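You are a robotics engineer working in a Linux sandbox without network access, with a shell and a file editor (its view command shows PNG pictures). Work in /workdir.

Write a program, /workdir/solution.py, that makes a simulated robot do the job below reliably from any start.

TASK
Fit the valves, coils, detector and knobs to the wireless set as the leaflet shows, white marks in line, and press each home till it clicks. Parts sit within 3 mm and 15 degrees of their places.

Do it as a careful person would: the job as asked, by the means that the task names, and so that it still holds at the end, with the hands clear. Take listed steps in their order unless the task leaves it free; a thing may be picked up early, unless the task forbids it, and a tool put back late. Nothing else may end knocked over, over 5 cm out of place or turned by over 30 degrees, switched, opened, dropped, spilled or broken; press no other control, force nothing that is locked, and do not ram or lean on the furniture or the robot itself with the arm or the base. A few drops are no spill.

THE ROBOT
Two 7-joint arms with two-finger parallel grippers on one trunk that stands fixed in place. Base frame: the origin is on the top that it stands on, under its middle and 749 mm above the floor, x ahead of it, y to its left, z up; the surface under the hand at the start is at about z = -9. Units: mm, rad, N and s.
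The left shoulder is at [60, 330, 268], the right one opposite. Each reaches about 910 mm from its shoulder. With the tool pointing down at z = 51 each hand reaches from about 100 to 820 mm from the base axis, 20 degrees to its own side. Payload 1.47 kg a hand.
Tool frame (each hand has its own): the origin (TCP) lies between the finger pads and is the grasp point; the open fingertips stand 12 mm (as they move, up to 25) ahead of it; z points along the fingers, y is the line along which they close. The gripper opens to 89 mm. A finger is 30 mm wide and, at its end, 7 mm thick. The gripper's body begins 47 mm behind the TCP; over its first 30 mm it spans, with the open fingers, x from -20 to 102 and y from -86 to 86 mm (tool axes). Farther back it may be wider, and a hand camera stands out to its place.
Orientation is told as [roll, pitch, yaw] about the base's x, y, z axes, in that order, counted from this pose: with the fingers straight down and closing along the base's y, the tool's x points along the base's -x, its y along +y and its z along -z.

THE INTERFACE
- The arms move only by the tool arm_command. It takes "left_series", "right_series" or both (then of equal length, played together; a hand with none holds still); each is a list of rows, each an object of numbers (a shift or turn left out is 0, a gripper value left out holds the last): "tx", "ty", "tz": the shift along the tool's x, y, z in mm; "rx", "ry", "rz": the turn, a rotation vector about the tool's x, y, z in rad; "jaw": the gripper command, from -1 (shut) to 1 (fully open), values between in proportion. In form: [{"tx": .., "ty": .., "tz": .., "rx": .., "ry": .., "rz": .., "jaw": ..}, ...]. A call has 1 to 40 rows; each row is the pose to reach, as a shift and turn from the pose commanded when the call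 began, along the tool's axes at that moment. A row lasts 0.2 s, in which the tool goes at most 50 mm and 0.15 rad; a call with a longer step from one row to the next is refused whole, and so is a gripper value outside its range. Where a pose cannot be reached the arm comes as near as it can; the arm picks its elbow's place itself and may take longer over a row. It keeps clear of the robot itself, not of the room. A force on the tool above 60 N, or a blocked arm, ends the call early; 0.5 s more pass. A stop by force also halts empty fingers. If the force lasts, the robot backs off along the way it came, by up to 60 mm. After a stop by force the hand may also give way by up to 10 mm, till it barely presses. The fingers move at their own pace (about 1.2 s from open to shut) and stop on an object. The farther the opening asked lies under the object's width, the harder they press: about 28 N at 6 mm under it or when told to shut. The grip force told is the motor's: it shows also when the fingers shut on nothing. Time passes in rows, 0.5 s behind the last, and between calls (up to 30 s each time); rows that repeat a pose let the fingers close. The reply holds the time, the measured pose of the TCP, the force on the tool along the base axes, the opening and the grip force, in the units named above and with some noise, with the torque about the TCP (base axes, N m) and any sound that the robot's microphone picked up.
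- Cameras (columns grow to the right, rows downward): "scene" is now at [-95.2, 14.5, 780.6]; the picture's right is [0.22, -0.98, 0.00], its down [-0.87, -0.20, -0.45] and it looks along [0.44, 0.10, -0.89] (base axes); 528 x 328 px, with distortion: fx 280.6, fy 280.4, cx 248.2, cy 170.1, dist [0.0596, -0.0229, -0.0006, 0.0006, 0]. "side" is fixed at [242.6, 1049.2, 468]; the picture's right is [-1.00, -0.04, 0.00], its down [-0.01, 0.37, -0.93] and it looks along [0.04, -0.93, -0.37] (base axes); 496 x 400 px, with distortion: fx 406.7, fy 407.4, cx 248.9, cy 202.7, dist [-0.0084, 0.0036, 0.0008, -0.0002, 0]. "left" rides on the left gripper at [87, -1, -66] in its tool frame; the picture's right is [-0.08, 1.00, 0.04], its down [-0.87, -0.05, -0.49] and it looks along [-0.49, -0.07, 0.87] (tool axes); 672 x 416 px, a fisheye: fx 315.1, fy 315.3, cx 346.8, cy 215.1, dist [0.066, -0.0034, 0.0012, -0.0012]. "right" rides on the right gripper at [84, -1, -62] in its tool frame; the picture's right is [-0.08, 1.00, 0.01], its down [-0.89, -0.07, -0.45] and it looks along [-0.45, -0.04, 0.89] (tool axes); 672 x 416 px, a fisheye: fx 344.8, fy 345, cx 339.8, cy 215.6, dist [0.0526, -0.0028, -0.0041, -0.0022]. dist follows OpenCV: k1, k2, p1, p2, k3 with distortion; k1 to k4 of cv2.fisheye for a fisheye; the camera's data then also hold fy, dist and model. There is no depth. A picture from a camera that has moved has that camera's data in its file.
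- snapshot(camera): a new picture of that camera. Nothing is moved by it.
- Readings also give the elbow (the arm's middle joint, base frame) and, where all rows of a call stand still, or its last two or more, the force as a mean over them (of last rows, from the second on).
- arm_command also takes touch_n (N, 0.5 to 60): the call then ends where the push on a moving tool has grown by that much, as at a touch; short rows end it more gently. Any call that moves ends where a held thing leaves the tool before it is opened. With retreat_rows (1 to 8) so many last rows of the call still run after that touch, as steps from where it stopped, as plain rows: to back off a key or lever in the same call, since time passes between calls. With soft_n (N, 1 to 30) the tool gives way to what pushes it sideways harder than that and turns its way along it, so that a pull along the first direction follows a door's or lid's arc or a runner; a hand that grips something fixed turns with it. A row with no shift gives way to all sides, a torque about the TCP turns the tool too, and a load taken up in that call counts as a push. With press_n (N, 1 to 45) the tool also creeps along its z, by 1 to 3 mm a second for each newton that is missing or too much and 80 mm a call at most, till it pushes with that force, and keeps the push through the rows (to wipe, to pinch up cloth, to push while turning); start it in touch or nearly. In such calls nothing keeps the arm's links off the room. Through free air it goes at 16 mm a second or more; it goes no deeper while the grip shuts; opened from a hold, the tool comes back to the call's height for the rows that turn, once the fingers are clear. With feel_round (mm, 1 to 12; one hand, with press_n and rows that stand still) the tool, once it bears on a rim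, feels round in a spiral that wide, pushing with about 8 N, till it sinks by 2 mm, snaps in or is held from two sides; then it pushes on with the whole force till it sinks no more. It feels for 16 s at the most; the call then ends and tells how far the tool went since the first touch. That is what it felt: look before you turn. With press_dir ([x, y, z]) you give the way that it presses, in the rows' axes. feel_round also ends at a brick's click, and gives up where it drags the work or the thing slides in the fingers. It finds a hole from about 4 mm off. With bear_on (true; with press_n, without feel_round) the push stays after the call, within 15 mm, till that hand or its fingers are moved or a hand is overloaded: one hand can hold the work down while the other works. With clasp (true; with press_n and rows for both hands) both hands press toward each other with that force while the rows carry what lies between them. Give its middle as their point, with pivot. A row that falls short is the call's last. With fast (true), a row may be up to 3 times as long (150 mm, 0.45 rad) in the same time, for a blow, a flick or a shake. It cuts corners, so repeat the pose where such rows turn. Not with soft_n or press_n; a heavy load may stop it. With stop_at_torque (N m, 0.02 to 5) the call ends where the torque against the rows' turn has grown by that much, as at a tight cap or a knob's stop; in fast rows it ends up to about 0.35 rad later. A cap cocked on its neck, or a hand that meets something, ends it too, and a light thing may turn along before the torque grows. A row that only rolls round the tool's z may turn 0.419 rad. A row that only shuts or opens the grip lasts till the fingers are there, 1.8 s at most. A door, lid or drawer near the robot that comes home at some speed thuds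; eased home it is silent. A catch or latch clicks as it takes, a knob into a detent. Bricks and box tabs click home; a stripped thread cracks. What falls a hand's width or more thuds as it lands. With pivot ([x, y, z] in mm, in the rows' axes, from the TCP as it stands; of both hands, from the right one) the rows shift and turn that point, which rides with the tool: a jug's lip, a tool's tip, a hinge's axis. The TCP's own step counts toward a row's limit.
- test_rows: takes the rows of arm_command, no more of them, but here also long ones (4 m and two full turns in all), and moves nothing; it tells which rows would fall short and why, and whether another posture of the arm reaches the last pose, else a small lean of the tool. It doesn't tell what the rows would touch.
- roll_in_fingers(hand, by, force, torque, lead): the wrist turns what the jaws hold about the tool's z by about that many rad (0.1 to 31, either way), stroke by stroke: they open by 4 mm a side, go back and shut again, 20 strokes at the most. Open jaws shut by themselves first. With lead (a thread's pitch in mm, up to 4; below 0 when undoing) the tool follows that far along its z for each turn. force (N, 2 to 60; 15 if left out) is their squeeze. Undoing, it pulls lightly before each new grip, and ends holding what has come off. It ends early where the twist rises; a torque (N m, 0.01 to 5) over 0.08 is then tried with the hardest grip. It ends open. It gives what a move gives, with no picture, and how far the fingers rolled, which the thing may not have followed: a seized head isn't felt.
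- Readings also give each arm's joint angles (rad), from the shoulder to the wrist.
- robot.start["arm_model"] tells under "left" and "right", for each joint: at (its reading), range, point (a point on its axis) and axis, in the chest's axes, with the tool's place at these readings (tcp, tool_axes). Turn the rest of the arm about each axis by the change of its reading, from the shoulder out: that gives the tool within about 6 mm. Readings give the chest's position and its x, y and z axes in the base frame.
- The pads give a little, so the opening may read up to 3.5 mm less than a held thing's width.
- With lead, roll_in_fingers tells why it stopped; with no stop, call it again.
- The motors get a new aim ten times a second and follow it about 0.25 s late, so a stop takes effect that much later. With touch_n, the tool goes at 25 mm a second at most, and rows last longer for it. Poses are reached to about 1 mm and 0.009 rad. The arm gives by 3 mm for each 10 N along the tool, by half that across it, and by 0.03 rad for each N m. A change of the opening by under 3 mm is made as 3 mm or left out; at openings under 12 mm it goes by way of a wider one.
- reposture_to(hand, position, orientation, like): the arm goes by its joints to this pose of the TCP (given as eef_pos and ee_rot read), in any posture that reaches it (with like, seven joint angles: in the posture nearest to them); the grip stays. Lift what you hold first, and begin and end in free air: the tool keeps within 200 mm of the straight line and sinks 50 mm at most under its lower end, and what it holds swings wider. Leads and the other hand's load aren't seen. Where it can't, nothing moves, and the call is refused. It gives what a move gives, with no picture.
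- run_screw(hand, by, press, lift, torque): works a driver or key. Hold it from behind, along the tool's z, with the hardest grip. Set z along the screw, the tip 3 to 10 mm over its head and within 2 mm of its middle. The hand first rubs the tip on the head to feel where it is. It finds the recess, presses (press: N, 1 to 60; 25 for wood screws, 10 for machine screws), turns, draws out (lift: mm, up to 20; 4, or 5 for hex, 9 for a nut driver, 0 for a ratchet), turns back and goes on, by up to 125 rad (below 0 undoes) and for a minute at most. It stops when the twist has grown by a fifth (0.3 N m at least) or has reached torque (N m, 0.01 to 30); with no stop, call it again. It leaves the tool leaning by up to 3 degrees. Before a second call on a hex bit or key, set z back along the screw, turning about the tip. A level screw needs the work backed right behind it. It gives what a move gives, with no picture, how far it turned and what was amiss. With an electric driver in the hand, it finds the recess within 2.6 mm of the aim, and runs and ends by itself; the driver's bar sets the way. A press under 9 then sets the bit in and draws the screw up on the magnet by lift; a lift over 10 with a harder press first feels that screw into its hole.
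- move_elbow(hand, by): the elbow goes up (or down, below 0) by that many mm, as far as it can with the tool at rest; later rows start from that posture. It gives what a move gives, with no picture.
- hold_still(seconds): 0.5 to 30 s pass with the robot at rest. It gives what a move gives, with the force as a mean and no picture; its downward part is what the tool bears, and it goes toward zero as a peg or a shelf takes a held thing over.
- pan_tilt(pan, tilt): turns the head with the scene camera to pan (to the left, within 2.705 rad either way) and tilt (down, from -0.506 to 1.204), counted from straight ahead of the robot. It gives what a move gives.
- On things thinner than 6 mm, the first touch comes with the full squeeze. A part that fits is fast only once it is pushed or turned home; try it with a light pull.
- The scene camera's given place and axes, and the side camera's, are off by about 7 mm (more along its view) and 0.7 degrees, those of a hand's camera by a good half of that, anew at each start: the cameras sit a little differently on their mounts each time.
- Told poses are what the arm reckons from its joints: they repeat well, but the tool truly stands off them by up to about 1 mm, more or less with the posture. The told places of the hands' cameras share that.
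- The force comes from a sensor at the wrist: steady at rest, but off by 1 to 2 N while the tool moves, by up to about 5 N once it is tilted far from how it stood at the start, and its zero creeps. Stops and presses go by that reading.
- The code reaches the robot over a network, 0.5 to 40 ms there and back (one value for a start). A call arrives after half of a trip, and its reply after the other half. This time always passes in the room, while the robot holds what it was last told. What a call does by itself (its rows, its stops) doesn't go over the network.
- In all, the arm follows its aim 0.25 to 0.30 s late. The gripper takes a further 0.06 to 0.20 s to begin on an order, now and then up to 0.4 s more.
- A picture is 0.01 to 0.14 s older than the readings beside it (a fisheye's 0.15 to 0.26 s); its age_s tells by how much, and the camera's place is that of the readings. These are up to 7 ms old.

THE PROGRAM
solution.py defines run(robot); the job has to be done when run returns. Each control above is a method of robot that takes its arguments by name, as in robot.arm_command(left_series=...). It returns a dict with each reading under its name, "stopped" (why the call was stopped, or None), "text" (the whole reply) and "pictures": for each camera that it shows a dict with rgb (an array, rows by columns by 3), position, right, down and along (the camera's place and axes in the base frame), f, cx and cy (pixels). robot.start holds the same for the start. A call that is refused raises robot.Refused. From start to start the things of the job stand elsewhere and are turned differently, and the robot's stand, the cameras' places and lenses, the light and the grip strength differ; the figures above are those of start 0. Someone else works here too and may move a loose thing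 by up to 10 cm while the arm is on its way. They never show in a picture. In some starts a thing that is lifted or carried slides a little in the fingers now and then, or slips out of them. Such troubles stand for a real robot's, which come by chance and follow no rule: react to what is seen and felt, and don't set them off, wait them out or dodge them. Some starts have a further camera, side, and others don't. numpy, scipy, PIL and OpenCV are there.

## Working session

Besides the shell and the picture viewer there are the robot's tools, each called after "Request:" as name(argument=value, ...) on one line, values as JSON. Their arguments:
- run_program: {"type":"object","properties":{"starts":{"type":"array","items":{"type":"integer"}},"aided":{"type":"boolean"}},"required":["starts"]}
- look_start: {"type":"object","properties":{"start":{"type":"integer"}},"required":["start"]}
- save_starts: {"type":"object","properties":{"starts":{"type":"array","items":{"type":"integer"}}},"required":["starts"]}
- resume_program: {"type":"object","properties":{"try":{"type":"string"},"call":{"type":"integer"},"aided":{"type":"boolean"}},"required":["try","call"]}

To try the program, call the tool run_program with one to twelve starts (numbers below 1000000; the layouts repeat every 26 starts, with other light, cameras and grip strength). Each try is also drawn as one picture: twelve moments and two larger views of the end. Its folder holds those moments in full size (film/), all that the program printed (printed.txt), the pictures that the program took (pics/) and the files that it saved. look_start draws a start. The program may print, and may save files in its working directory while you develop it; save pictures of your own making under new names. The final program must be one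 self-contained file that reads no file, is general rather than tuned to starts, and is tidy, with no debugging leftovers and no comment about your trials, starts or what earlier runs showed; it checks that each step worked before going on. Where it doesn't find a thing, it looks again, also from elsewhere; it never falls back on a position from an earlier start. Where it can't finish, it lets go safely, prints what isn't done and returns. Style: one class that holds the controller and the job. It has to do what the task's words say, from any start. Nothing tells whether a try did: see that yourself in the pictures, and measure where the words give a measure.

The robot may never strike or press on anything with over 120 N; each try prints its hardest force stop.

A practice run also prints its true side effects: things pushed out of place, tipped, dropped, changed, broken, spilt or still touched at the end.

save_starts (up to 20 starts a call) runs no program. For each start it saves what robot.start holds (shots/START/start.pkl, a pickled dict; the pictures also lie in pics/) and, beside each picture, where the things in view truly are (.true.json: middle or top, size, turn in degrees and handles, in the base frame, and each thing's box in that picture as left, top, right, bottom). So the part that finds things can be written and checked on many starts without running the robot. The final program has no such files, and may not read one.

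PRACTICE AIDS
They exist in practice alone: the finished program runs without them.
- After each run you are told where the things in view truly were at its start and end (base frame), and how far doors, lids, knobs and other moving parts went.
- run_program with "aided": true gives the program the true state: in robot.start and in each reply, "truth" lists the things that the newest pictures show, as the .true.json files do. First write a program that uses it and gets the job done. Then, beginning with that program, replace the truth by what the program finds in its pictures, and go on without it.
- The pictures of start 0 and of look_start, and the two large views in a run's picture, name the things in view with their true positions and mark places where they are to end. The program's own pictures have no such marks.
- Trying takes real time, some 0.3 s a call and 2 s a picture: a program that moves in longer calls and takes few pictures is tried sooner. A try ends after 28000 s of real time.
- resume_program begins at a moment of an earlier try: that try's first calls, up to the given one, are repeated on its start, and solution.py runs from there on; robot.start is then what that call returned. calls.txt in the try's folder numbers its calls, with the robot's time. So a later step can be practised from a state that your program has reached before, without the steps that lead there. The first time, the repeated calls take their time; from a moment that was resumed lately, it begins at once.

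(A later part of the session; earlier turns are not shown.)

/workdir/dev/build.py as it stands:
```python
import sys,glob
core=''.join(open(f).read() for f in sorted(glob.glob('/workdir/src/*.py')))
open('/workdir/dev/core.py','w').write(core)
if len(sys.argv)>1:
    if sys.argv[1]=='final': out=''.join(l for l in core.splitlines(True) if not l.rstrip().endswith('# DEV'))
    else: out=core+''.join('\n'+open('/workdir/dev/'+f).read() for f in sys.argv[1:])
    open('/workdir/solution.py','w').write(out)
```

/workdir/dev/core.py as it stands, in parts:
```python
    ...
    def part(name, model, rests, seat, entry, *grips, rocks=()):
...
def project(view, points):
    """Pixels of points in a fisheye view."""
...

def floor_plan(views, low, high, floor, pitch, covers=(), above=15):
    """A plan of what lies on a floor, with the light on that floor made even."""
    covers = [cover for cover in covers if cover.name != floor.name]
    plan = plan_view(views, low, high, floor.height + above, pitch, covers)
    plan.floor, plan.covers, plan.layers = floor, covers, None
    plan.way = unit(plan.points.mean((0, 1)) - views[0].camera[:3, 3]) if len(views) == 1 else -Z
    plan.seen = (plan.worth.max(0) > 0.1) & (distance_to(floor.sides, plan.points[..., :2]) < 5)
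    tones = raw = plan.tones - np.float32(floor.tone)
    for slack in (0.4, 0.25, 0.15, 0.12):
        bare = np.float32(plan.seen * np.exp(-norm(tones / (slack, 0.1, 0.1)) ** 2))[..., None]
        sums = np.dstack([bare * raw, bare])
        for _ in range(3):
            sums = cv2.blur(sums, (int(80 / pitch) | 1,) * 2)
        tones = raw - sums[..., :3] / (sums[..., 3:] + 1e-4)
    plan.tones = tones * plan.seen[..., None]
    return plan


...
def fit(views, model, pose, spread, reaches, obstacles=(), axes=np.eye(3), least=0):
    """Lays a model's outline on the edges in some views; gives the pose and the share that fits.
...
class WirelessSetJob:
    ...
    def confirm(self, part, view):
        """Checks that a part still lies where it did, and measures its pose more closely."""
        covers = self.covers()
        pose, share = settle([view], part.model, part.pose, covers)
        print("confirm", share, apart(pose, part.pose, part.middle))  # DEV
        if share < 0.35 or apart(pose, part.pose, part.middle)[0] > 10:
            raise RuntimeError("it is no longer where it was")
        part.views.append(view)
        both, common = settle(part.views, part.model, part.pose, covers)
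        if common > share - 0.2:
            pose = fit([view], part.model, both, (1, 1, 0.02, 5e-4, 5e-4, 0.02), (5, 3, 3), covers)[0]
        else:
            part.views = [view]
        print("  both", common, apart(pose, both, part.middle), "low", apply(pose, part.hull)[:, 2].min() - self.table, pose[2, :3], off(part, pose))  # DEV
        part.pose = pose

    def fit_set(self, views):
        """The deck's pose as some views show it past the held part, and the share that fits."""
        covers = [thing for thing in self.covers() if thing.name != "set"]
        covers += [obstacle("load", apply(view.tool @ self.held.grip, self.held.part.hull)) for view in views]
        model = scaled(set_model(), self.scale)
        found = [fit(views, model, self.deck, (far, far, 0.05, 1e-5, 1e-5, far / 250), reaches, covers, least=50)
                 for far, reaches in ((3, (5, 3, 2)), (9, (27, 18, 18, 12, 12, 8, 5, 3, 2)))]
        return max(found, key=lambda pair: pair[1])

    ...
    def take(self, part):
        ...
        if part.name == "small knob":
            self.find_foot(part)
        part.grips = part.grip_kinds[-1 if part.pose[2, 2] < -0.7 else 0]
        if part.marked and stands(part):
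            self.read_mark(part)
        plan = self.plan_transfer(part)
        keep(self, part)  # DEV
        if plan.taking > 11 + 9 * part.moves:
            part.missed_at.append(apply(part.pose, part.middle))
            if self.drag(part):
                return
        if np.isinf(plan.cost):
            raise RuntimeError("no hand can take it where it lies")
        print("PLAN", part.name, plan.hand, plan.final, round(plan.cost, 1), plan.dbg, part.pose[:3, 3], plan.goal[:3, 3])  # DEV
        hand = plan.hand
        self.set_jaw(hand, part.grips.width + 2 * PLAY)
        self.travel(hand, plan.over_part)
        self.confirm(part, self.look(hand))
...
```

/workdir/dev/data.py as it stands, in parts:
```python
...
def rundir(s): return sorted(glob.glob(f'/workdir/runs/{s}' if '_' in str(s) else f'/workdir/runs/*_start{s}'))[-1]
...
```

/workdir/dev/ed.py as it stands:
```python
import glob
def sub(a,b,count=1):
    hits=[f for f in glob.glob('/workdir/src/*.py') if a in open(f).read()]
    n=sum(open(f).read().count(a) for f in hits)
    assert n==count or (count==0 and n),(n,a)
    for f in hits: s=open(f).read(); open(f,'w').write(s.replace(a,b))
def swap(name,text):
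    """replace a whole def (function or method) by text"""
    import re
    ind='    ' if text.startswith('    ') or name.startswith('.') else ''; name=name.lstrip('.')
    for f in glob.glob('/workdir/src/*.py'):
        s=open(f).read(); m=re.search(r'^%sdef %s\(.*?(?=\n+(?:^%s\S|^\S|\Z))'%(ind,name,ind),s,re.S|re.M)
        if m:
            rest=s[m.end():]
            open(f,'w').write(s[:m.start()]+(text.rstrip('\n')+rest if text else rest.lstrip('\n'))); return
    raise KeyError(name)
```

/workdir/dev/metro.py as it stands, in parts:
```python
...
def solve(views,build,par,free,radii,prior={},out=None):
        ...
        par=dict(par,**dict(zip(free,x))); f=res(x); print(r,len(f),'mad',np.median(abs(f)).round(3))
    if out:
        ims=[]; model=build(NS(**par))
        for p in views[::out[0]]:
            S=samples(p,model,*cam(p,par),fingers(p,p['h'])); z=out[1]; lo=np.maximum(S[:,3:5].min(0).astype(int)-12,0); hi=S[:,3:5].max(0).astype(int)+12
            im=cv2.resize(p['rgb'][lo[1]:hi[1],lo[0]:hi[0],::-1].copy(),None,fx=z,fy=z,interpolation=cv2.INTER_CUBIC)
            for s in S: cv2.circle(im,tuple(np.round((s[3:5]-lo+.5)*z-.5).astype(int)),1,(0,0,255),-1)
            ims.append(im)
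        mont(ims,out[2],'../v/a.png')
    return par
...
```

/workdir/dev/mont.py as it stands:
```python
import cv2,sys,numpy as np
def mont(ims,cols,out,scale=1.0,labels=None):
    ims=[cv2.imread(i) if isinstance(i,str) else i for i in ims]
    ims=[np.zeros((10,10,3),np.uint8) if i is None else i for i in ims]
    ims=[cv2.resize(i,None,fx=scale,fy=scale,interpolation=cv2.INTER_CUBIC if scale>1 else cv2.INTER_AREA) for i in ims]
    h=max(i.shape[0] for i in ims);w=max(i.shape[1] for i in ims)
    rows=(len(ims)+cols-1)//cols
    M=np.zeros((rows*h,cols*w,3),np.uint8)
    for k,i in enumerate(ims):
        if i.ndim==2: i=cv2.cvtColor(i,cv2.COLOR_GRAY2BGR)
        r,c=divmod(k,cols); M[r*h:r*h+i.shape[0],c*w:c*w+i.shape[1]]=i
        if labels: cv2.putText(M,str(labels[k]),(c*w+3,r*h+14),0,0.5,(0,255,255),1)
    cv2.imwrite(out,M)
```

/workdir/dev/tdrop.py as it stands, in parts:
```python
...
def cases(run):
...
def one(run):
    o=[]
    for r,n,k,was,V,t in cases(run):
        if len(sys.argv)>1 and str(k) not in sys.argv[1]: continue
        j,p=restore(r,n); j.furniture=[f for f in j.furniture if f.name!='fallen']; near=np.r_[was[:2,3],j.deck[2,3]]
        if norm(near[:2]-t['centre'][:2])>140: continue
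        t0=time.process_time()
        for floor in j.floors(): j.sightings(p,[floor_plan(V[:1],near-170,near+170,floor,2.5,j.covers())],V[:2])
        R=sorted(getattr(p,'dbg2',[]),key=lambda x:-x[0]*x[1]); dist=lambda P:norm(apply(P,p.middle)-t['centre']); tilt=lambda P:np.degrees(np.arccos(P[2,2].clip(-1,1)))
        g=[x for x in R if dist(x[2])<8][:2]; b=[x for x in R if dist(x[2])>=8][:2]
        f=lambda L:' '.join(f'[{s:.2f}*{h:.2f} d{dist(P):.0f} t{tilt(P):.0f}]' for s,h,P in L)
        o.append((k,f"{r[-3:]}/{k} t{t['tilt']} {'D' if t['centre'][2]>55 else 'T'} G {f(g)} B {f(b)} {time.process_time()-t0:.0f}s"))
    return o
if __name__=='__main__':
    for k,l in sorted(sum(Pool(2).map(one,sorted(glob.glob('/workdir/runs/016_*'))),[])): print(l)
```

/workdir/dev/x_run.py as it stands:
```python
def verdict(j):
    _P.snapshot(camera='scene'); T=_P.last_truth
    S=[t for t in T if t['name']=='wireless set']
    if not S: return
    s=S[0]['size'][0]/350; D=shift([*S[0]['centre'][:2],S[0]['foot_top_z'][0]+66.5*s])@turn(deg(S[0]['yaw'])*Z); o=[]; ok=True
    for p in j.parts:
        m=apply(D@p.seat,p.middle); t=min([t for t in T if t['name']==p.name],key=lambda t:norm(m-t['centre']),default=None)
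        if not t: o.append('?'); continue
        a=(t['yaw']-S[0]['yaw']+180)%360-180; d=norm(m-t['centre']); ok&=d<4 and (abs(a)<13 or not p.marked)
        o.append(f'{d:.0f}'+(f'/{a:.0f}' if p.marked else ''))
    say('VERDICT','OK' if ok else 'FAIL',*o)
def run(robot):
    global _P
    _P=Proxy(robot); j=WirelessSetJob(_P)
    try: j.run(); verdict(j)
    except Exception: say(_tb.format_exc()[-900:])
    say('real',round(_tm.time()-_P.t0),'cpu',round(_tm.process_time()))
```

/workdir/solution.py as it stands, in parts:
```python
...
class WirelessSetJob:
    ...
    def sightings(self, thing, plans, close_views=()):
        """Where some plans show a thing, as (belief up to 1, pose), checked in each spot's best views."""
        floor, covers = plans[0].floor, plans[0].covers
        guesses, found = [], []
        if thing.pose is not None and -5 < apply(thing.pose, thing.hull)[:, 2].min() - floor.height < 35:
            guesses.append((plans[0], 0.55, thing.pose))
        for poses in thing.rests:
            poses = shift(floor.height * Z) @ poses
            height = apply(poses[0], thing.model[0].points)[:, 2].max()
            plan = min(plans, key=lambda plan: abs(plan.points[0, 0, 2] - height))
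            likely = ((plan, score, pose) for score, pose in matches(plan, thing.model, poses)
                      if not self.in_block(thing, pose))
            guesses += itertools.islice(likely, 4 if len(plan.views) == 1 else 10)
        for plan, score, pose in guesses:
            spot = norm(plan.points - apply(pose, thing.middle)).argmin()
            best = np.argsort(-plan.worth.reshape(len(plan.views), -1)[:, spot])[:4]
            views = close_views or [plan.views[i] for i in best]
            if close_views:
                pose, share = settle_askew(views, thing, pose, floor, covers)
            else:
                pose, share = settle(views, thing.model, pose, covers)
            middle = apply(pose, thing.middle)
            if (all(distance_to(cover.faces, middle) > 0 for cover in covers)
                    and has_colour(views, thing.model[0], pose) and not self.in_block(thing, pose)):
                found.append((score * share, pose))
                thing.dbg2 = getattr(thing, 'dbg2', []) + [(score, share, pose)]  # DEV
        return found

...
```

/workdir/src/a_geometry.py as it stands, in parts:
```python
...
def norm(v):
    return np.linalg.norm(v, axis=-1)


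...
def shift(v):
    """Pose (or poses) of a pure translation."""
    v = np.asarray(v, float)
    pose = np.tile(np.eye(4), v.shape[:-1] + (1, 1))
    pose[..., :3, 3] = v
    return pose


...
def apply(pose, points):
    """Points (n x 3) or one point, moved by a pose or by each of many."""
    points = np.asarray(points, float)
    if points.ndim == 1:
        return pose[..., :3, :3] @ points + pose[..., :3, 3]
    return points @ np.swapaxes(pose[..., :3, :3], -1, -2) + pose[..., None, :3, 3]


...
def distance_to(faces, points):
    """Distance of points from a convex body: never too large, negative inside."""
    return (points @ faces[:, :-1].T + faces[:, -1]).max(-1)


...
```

```bash
cd /workdir/dev; python3 - <<'E'
from ed import *
sub('''    plan.seen = (plan.worth.max(0) > 0.1) & (distance_to(floor.sides, plan.points[..., :2]) < 5)
''','''    beyond = distance_to(floor.sides, plan.points[..., :2])
    pale = (plan.tones[..., 0] > -0.25) & (norm(plan.tones[..., 1:]) < 0.25)
    plan.seen = (plan.worth.max(0) > 0.1) & (beyond < 5 if floor.name == "table" else (beyond < 35) & ~pale)
''')
E
python3 build.py; time OMP_NUM_THREADS=1 python3 tdeck.py > /tmp/d2.txt 2>&1; cat /tmp/d2.txt
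```

```text
- 157/0 t21 G  B 0.45*0.37 d14 t13
- 158/0 t0 G  B 0.49*0.32 d163 t25
- 161/0 t0 G  B 0.38*0.20 d146 t121
- 165/0 t0 G 0.39*0.35 d2 t0 B 0.41*0.51 d219 t128
- 170/0 t0 G  B 0.37*0.33 d97 t163
- 171/0 t0 G  B 0.59*0.14 d171 t0
- 176/0 t23 G  B 0.34*0.38 d115 t96
- 178/0 t110 G  B 0.31*0.41 d68 t159
- 157/1 t0 G  B 0.65*0.19 d162 t0
- 161/1 t24 G  B 0.45*0.19 d145 t97
- 165/1 t22 G  B 0.38*0.60 d156 t110
- 170/1 t21 G 0.27*0.36 d5 t19 B 0.37*0.53 d155 t180
- 171/1 t0 G  B 0.42*0.20 d103 t110
- 178/1 t0 G  B 0.50*0.28 d155 t93
+ 161/3 t90 G 0.65*0.56 d2 t90 B 0.53*0.35 d26 t0
+ 176/3 t90 G 0.76*0.61 d0 t90 B 0.88*0.33 d33 t18
+ 417/3 t101 G 0.59*0.77 d0 t101 B 0.56*0.30 d122 t80
+ 417/3 t101 G 0.61*0.80 d1 t102 B 0.59*0.26 d22 t0
+ 417/3 t101 G 0.64*0.58 d2 t90 B 0.62*0.53 d165 t77
- 158/3 t90 G  B 0.54*0.27 d26 t0
- 165/3 t105 G  B 0.63*0.25 d24 t0
- 178/3 t86 G  B 0.55*0.23 d193 t19
- 427/4 t102 G 0.69*0.44 d3 t91 B 0.85*0.39 d61 t6
- 427/4 t102 G 0.71*0.47 d3 t91 B 0.74*0.46 d13 t91
- 158/6 t7 G  B 0.73*0.31 d102 t19
- 171/6 t0 G  B 0.74*0.29 d73 t0
- 170/9 t16 G  B 0.72*0.33 d21 t14
25 47
real	4m2.313s
user	7m19.922s
sys	0m4.971s
```

```bash
cd /workdir/dev; cat > tmp.py <<'E'
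from data import *
import tdrop
ims=[]
for run in sorted(glob.glob('/workdir/runs/016_*'))+[rundir(427)]:
    for r,n,k,was,V,t in tdrop.cases(run):
        if f'{r[-3:]}/{k}' not in '165/3 178/3 158/3 157/0 161/0 170/0 178/0 161/1 158/0 171/0 157/1 427/4'.split() or len(ims)>=24: continue
        for v in V[:2]:
            u=project(v,np.array(t['centre'])).astype(int); im=np.clip(v.rgb*1.4,0,255).astype(np.uint8)[...,::-1]
            im=cv2.copyMakeBorder(im,100,100,100,100,cv2.BORDER_CONSTANT)[u[1]+30:u[1]+170,u[0]+30:u[0]+170]; im=cv2.resize(im,(210,210),interpolation=cv2.INTER_CUBIC)
            cv2.putText(im,f"{r[-3:]}/{k} t{t['tilt']} z{t['foot_top_z'][0]}",(2,12),0,.42,(0,255,255)); ims.append(im)
ims+=[0*ims[0]]*(24-len(ims))
cv2.imwrite('../v/a.png',np.vstack([np.hstack(ims[i:i+6]) for i in range(0,24,6)]))
E
OMP_NUM_THREADS=1 python3 tmp.py
```

```text
(no output)
```

View /workdir/v/a.png

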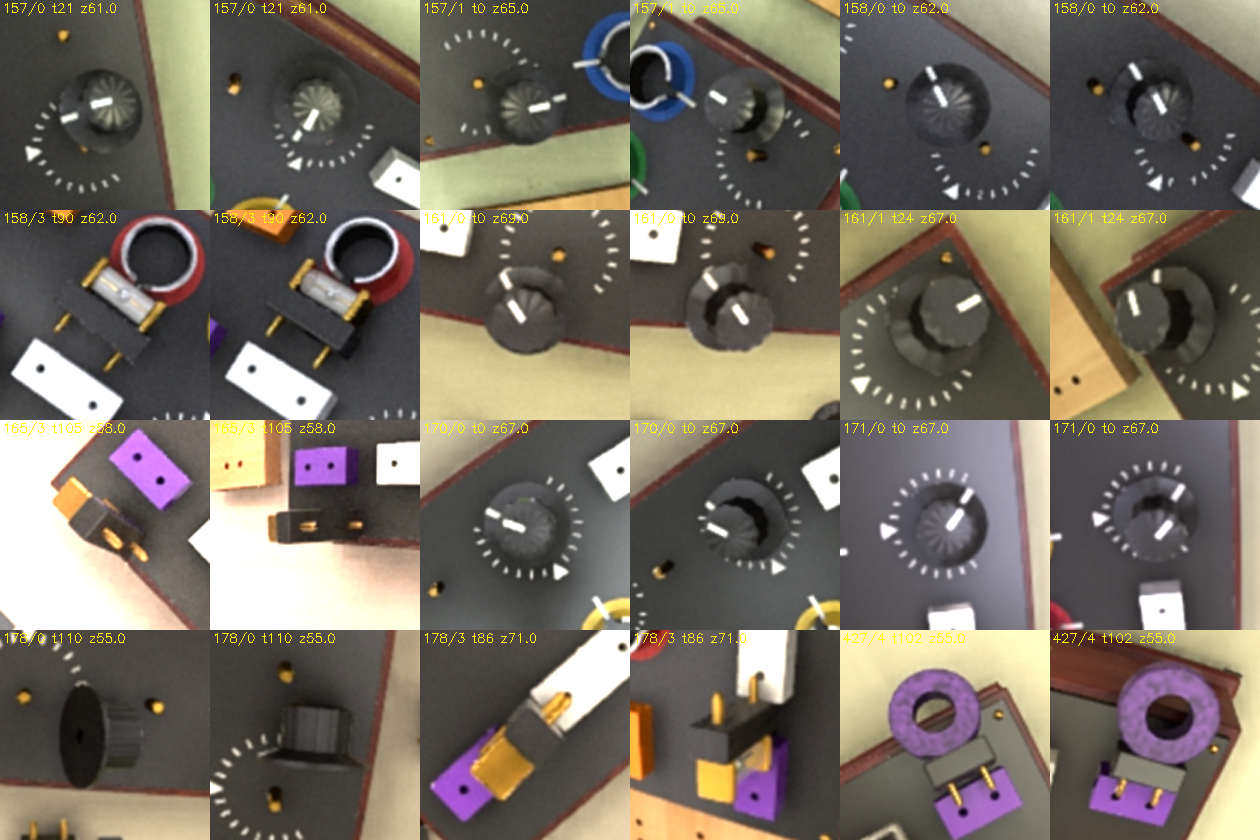

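```bash
cd /workdir/dev; python3 - <<'E'
from ed import *
sub('''    pale = (plan.tones[..., 0] > -0.25) & (norm(plan.tones[..., 1:]) < 0.25)
''','''    pale = np.uint8((plan.tones[..., 0] > -0.25) & (norm(plan.tones[..., 1:]) < 0.25))
    pale = cv2.dilate(cv2.erode(pale, np.ones((7, 7))), np.ones((11, 11))) & cv2.dilate(pale, np.ones((3, 3))) > 0
''')
E
python3 build.py; time OMP_NUM_THREADS=1 python3 tdeck.py 01345 > /tmp/d2.txt 2>&1; cat /tmp/d2.txt
```

```text
+ 158/0 t0 G 0.45*0.57 d1 t0 B 0.42*0.32 d162 t88
+ 161/0 t0 G 0.55*0.48 d1 t0 B 0.34*0.30 d152 t119
+ 165/0 t0 G 0.55*0.47 d1 t0 B 0.57*0.34 d210 t0
- 157/0 t21 G  B 0.37*0.29 d169 t122
- 170/0 t0 G  B 0.44*0.33 d98 t161
- 171/0 t0 G  B 0.57*0.14 d171 t0
- 176/0 t23 G 0.51*0.36 d6 t15 B 0.57*0.14 d40 t0
- 178/0 t110 G  B 0.55*0.13 d67 t0
+ 171/1 t0 G 0.45*0.51 d2 t0 B 0.39*0.37 d10 t102
- 157/1 t0 G  B 0.56*0.23 d152 t110
- 161/1 t24 G 0.42*0.43 d1 t25 B 0.39*0.23 d14 t0
- 165/1 t22 G  B 0.34*0.56 d156 t110
- 170/1 t21 G 0.33*0.45 d1 t23 B 0.34*0.40 d109 t2
- 178/1 t0 G 0.56*0.31 d3 t0 B 0.35*0.27 d171 t110
+ 158/3 t90 G 0.76*0.55 d3 t90 B 0.75*0.34 d24 t0
+ 161/3 t90 G 0.83*0.56 d2 t90 B 0.74*0.35 d26 t0
+ 176/3 t90 G 0.77*0.61 d0 t90 B 0.87*0.33 d33 t18
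+ 417/3 t101 G 0.50*0.72 d2 t90 B 0.59*0.31 d141 t25
- 165/3 t105 G  B 0.57*0.24 d24 t0
- 178/3 t86 G  B 0.48*0.24 d121 t90
- 417/3 t101 G  B 0.62*0.45 d163 t92
- 417/3 t101 G  B 0.63*0.23 d133 t90
- 427/4 t102 G 0.61*0.44 d3 t91 B 0.85*0.39 d61 t6
- 427/4 t102 G 0.63*0.47 d3 t91 B 0.69*0.45 d13 t91
- 427/4 t102 G 0.64*0.46 d5 t91 B 0.82*0.38 d42 t0
12 29
real	3m34.900s
user	5m56.692s
sys	0m3.779s
```

```bash
cd /workdir/dev; cp /workdir/bak/s1/*.py ../src/; python3 - <<'E'
from ed import *
sub('''    plan.seen = (plan.worth.max(0) > 0.1) & (distance_to(floor.sides, plan.points[..., :2]) < 5)
''','''    plan.seen = (plan.worth.max(0) > 0.1) & on_floor(plan)
''')
sub('''def floor_plan(views''','''def on_floor(plan):
    """The spots of a plan that are searched: on the deck also what overhangs it, but no pale stretches."""
    beyond = distance_to(plan.floor.sides, plan.points[..., :2])
    if plan.floor.name == "table":
        return beyond < 5
    pale = np.uint8((plan.tones[..., 0] > -0.25) & (norm(plan.tones[..., 1:]) < 0.25))
    stretches = cv2.morphologyEx(pale, cv2.MORPH_OPEN, np.ones((7, 7))) | pale & (beyond > 5)
    return (beyond < 35) & (cv2.dilate(stretches, np.ones((5, 5))) & pale == 0)


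def floor_plan(views''')
sub('''        for poses in thing.rests:
            poses = shift(floor.height * Z) @ poses
''','''        rests, count = thing.rests, 4 if len(plans[0].views) == 1 else 10
        if floor.name == "set":
            rests, count = [poses[i:i + 3] for poses in rests for i in range(0, len(poses), 3)], 2
        for poses in rests:
            poses = shift(floor.height * Z) @ poses
''')
sub("itertools.islice(likely, 4 if len(plan.views) == 1 else 10)","itertools.islice(likely, count)")
sub('''            raise RuntimeError("it is no longer where it was")''','''            part.missed_at.append(apply(part.pose, part.middle))
            raise RuntimeError("it is no longer where it was")''')
sub('''        found = [fit(views, model, self.deck, (far, far, 0.05, 1e-5, 1e-5, far / 250), reaches, covers, least=50)
                 for far, reaches in ((3, (5, 3, 2)), (9, (27, 18, 18, 12, 12, 8, 5, 3, 2)))]
''','''        close_by = (3, 3, 0.05, 1e-5, 1e-5, 0.01), (5, 3, 2)
        farther = (9, 9, 0.05, 1e-5, 1e-5, 0.04), (27, 18, 18, 12, 12, 8, 5, 3, 2)
        found = [fit(views, model, self.deck, *search, covers, least=50) for search in (close_by, farther)]
''')
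E
python3 build.py; time OMP_NUM_THREADS=1 python3 tdeck.py > /tmp/d2.txt 2>&1; cat /tmp/d2.txt; cat ../src/g_plan.py
```

```text
+ 158/0 t0 G 0.45*0.57 d1 t0 B 0.49*0.32 d163 t25
+ 161/0 t0 G 0.48*0.48 d1 t0 B 0.32*0.30 d152 t119
+ 165/0 t0 G 0.55*0.47 d1 t0 B 0.41*0.51 d219 t128
- 157/0 t21 G  B 0.63*0.16 d200 t0
- 170/0 t0 G 0.53*0.38 d2 t0 B 0.54*0.23 d25 t0
- 171/0 t0 G  B 0.56*0.14 d171 t0
- 176/0 t23 G 0.51*0.36 d6 t15 B 0.35*0.38 d115 t96
- 178/0 t110 G  B 0.31*0.41 d68 t159
+ 171/1 t0 G 0.45*0.51 d2 t0 B 0.39*0.37 d10 t102
- 157/1 t0 G  B 0.51*0.22 d148 t94
- 161/1 t24 G 0.42*0.43 d1 t25 B 0.45*0.19 d145 t97
- 165/1 t22 G  B 0.38*0.60 d156 t110
- 170/1 t21 G  B 0.37*0.53 d155 t180
- 178/1 t0 G 0.43*0.12 d8 t110 B 0.64*0.14 d129 t0
+ 158/3 t90 G 0.76*0.55 d3 t90 B 0.75*0.34 d24 t0
+ 161/3 t90 G 0.82*0.56 d2 t90 B 0.74*0.35 d26 t0
+ 176/3 t90 G 0.77*0.61 d0 t90 B 0.87*0.33 d33 t18
+ 417/3 t101 G 0.56*0.77 d0 t101 B 0.56*0.30 d122 t80
+ 417/3 t101 G 0.61*0.80 d1 t102 B 0.59*0.31 d141 t25
+ 417/3 t101 G 0.62*0.58 d2 t90 B 0.62*0.53 d165 t77
- 165/3 t105 G  B 0.63*0.25 d24 t0
- 178/3 t86 G  B 0.55*0.23 d193 t19
- 427/4 t102 G 0.69*0.44 d3 t91 B 0.85*0.39 d61 t6
- 427/4 t102 G 0.71*0.47 d3 t91 B 0.74*0.46 d13 t91
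- 158/6 t7 G  B 0.73*0.31 d102 t19
- 171/6 t0 G  B 0.74*0.29 d73 t0
- 170/9 t16 G  B 0.73*0.33 d21 t14
30 47

    # ------------------------------------------------------------ planning a transfer

    def margin(self):
        """The least room for the fingers: a grip is chosen with some to spare for how it turns out."""
        return -1.0 if self.held else 1.5

    def grip_costs(self, hand, part, poses, grips, above):
        """Costs and postures (poses by grips) for holding a part at each pose by each grip."""
        tools = (poses[:, None] @ grips).reshape(-1, 4, 4)
        balls = self.balls_for(hand, part)
        cost, postures = np.full(len(tools), np.inf), np.zeros((len(tools), 7))
        level = (abs(tools[:, 2, 1]) < 0.52) & (tools[:, 2, 2] < 0.1)
        cost[level], postures[level] = self.reach(hand, tools[level], balls, self.obstacles(hand, part),
                                                  above, self.margin())
        cost += 12 * tools[:, 2, 1] ** 2
        return cost.reshape(len(poses), len(grips)), postures.reshape(len(poses), len(grips), 7)

    def seats(self, part):
        """The poses in which a part is rightly fitted."""
        count = 1 if part.marked else 4 if part.kind == "knob" else 2
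        return self.deck @ part.seat @ turn(np.outer(circle(count), Z))

    def seat_costs(self, hand, part, grips):
        """As grip_costs, for pressing a part home: best from straight above, with its mark in view."""
        cost, postures = self.grip_costs(hand, part, self.seats(part), grips, part.entry + LIFT)
        cost += 3.3 * np.clip(np.arccos(np.clip(-grips[:, 2, 2], -1, 1)) - 0.15, 0, 2)
        if part.kind == "valve":
            cost += 1.5 * (1 + grips[:, 1, 0])
        if part.kind == "knob":
            cost += 4 * (grips[:, 2, 2] > -0.5)
        return cost, postures

    def room(self, part, points):
        """How far points lie from the table's edge and from everything but the part."""
        gaps = [distance_to(thing.faces, points) for thing in self.obstacles("left", part)]
        return np.min(gaps + [-40 - distance_to(self.top, points[..., :2])], 0)

    def free_spots(self, part, count=12):
        """Bare places on the table, near the part and its seat but spread out, and their costs."""
        known = np.concatenate([thing.points for thing in self.obstacles("left") if thing.low[2] < 30])
        places = self.plan.points[::8, ::8].reshape(-1, 3)
        mottled = np.uint8(~self.plan.seen | (norm(self.plan.tones) > 0.25))
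        bare = cv2.distanceTransform(1 - mottled, cv2.DIST_L2, 3)[::8, ::8].ravel() * self.plan.pitch
        among = 50 - distance_to(faces_of(known[:, :2]), places[:, :2])
        room = np.min([bare, among, self.room(part, places)], 0)
        detour = norm(places - part.pose[:3, 3]) + norm(places - self.seats(part)[0, :3, 3])
        cramped = np.clip([110 - room, 0.6 * (260 - places[:, 0])], 0, None).sum(0)
        cost = np.where(room > 45, detour / 500 + cramped / 40, np.inf)
        spots, left = [], cost.copy()
        while len(spots) < count and np.isfinite(left.min()):
            spots.append(left.argmin())
            left[norm(places - places[spots[-1]]) < 90] = np.inf
        return places[spots] * (1, 1, 0) + self.table * Z, cost[spots]

    def onward_costs(self, part, poses, worst=18.0):
        """For poses in which a part rests alike, roughly the cost of bringing it from each to its seat."""
        usual, lying = part.grip_kinds[0], poses[0, 2, 2] < 0.9
        onward, tools = np.full(len(poses), worst), poses[0] @ usual.poses
        for hand in HANDS:
            clear = self.hand_cost(tools, self.balls_for(hand, part), [], 1.5) == 0
            fitting = clear & (abs(tools[:, 2, 1]) < 0.14)
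            grips = usual.poses[fitting]
            seating = 11 + 5 * np.maximum(grips[:, 2, 2], -0.7)
            if not (part.marked and lying):
                seating = np.minimum(seating + 4, self.seat_costs(hand, part, grips)[0].min(0))
            seating += usual.cost[fitting]
            few = varied(grips, seating)
            taking = self.grip_costs(hand, part, poses, grips[few], LIFT)[0]
            onward = np.minimum(onward, (taking + seating[few]).min(1, initial=np.inf))
        return onward

    def stopovers(self, part):
        """For each way to put a part down, the poses in which to do so and the costs of going on."""
        spots, spot_cost = self.free_spots(part)
        places = (shift(spots)[:, None] @ turn(np.outer(circle(8), Z))).reshape(-1, 4, 4)
        for (rest, *_), tilt in itertools.zip_longest(part.rests, part.rocks):
            if apply(rest, part.hull)[:, 2].min() > 1 or rest[2, 2] < -0.9 < part.pose[2, 2]:
                continue
            onward = self.onward_costs(part, places @ rest).reshape(-1, 8)
            if part.marked and rest[2, 2] > 0.9:
                onward[:] = onward.mean(1, keepdims=True)
            cost = (onward + spot_cost[:, None]).ravel() + 2 + 3 * part.moves
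            yield places @ rest, cost
            if tilt:
                yield places @ resting(part.hull, tilt, [0]), cost + 2

    def drags(self, part, rolls):
        """The best moves along the table that bring a part nearer or into the open."""
        hull = apply(part.pose, part.hull)
        angle, length = grid(circle(32), (30, 60, 100, 150, 220)).T
        moves = length[:, None] * heading(angle + np.arctan2(*part.pose[1::-1, 2]))
        swept = np.array([self.room(part, hull + share * moves[:, None]).min(1)
                          for share in np.linspace(0, 1, 12)])
        outward = min((hull.mean(0) - arm.points[0] for arm in self.arms.values()), key=norm)
        stretch = np.maximum(norm(outward + moves), 720)
        cost = (stretch - np.minimum(swept[-1], 90) + (0.3 + rolls * abs(np.sin(angle))) * length) / 40
        unhindered = swept.min(0) > np.minimum(swept[0], 4) - 2
        free = np.flatnonzero(unhindered & (stretch < max(norm(outward), 800)))
        if not len(free) or hull[:, 2].max() > self.table + 55:
            return []
        cost = cost[free] + self.onward_costs(part, shift(moves[free]) @ part.pose, worst=28.0)
        return moves[free[np.argsort(cost)[:48]]]

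    def holds_on(self, part):
        """For each hand, the grips by which it can take a part (or holds it), their costs and postures."""
        if self.held:
            hand = self.held.hand
            return [(hand, inverse(self.held.grip)[None], np.zeros(1), self.posture(hand)[None])]
        found = []
        for hand in HANDS:
            (cost,), (postures,) = self.grip_costs(hand, part, part.pose[None], part.grips.poses, LIFT)
            good = np.isfinite(cost)
            if good.any():
                found.append((hand, part.grips.poses[good], (cost + part.grips.cost)[good], postures[good]))
        return found

    def plan_transfer(self, part):
        """The best way to bring a part to its seat, or else to a spot from which that can be done."""
        def consider(hand, grips, taking, starts, goals, cost, postures, final):
            cost = cost + taking + 0.1 * abs(postures - starts).max(2)
            if cost.size:
                goal, grip = np.unravel_index(cost.argmin(), cost.shape)
                plans.append(Record(cost=cost.min(), taking=taking[grip], hand=hand, grip=grips[grip],
                                    goal=goals[goal] @ (np.eye(4) if final else squaring(grips)[grip]),
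                                    over_part=starts[grip], over_goal=postures[goal, grip], final=final))
                plans[-1].dbg = round(np.degrees(np.arccos(-grips[grip][2, 2].clip(-1, 1)))), round(float(taking[grip]), 1)  # DEV

        holds, plans = self.holds_on(part), [Record(cost=np.inf, taking=np.inf)]
        if stands(part) or not part.marked:
            for hold in holds:
                cost, postures = self.seat_costs(hold[0], part, hold[1])
                consider(*hold, self.seats(part), cost + 3 * max(part.misses - 1, 0) ** 2, postures, True)
        if holds and min(plan.cost for plan in plans) > 6:
            stopovers = self.stopovers(part)
            for (goals, onward), (hand, grips, taking, starts) in itertools.product(stopovers, holds):
                squared = squaring(grips) @ grips
                tools = goals[0] @ squared
                laying = self.hand_cost(tools, self.balls_for(hand, part), [], self.margin())
                laying += 6 * np.clip(tools[:, 2, 2] + 0.7, 0, 1) ** 2
                few = varied(squared, taking + laying)
                cost, postures = self.grip_costs(hand, part, goals, squared[few], LIFT)
                cost += onward[:, None] + laying[few]
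                consider(hand, grips[few], taking[few], starts[few], goals, cost, postures, False)
        return min(plans, key=lambda plan: plan.cost)
real	3m14.990s
user	6m0.613s
sys	0m5.258s
```

```bash
cd /workdir/dev; python3 build.py final; python3 lint.py; python3 build.py proxy.py x_run.py; cp -r ../src ../bak/s2
```

```text
unused def __init__
unused globals {'run'}
fit_part undefined {'trouble'}
run undefined {'trouble'}
attrs never read set() {None}
```

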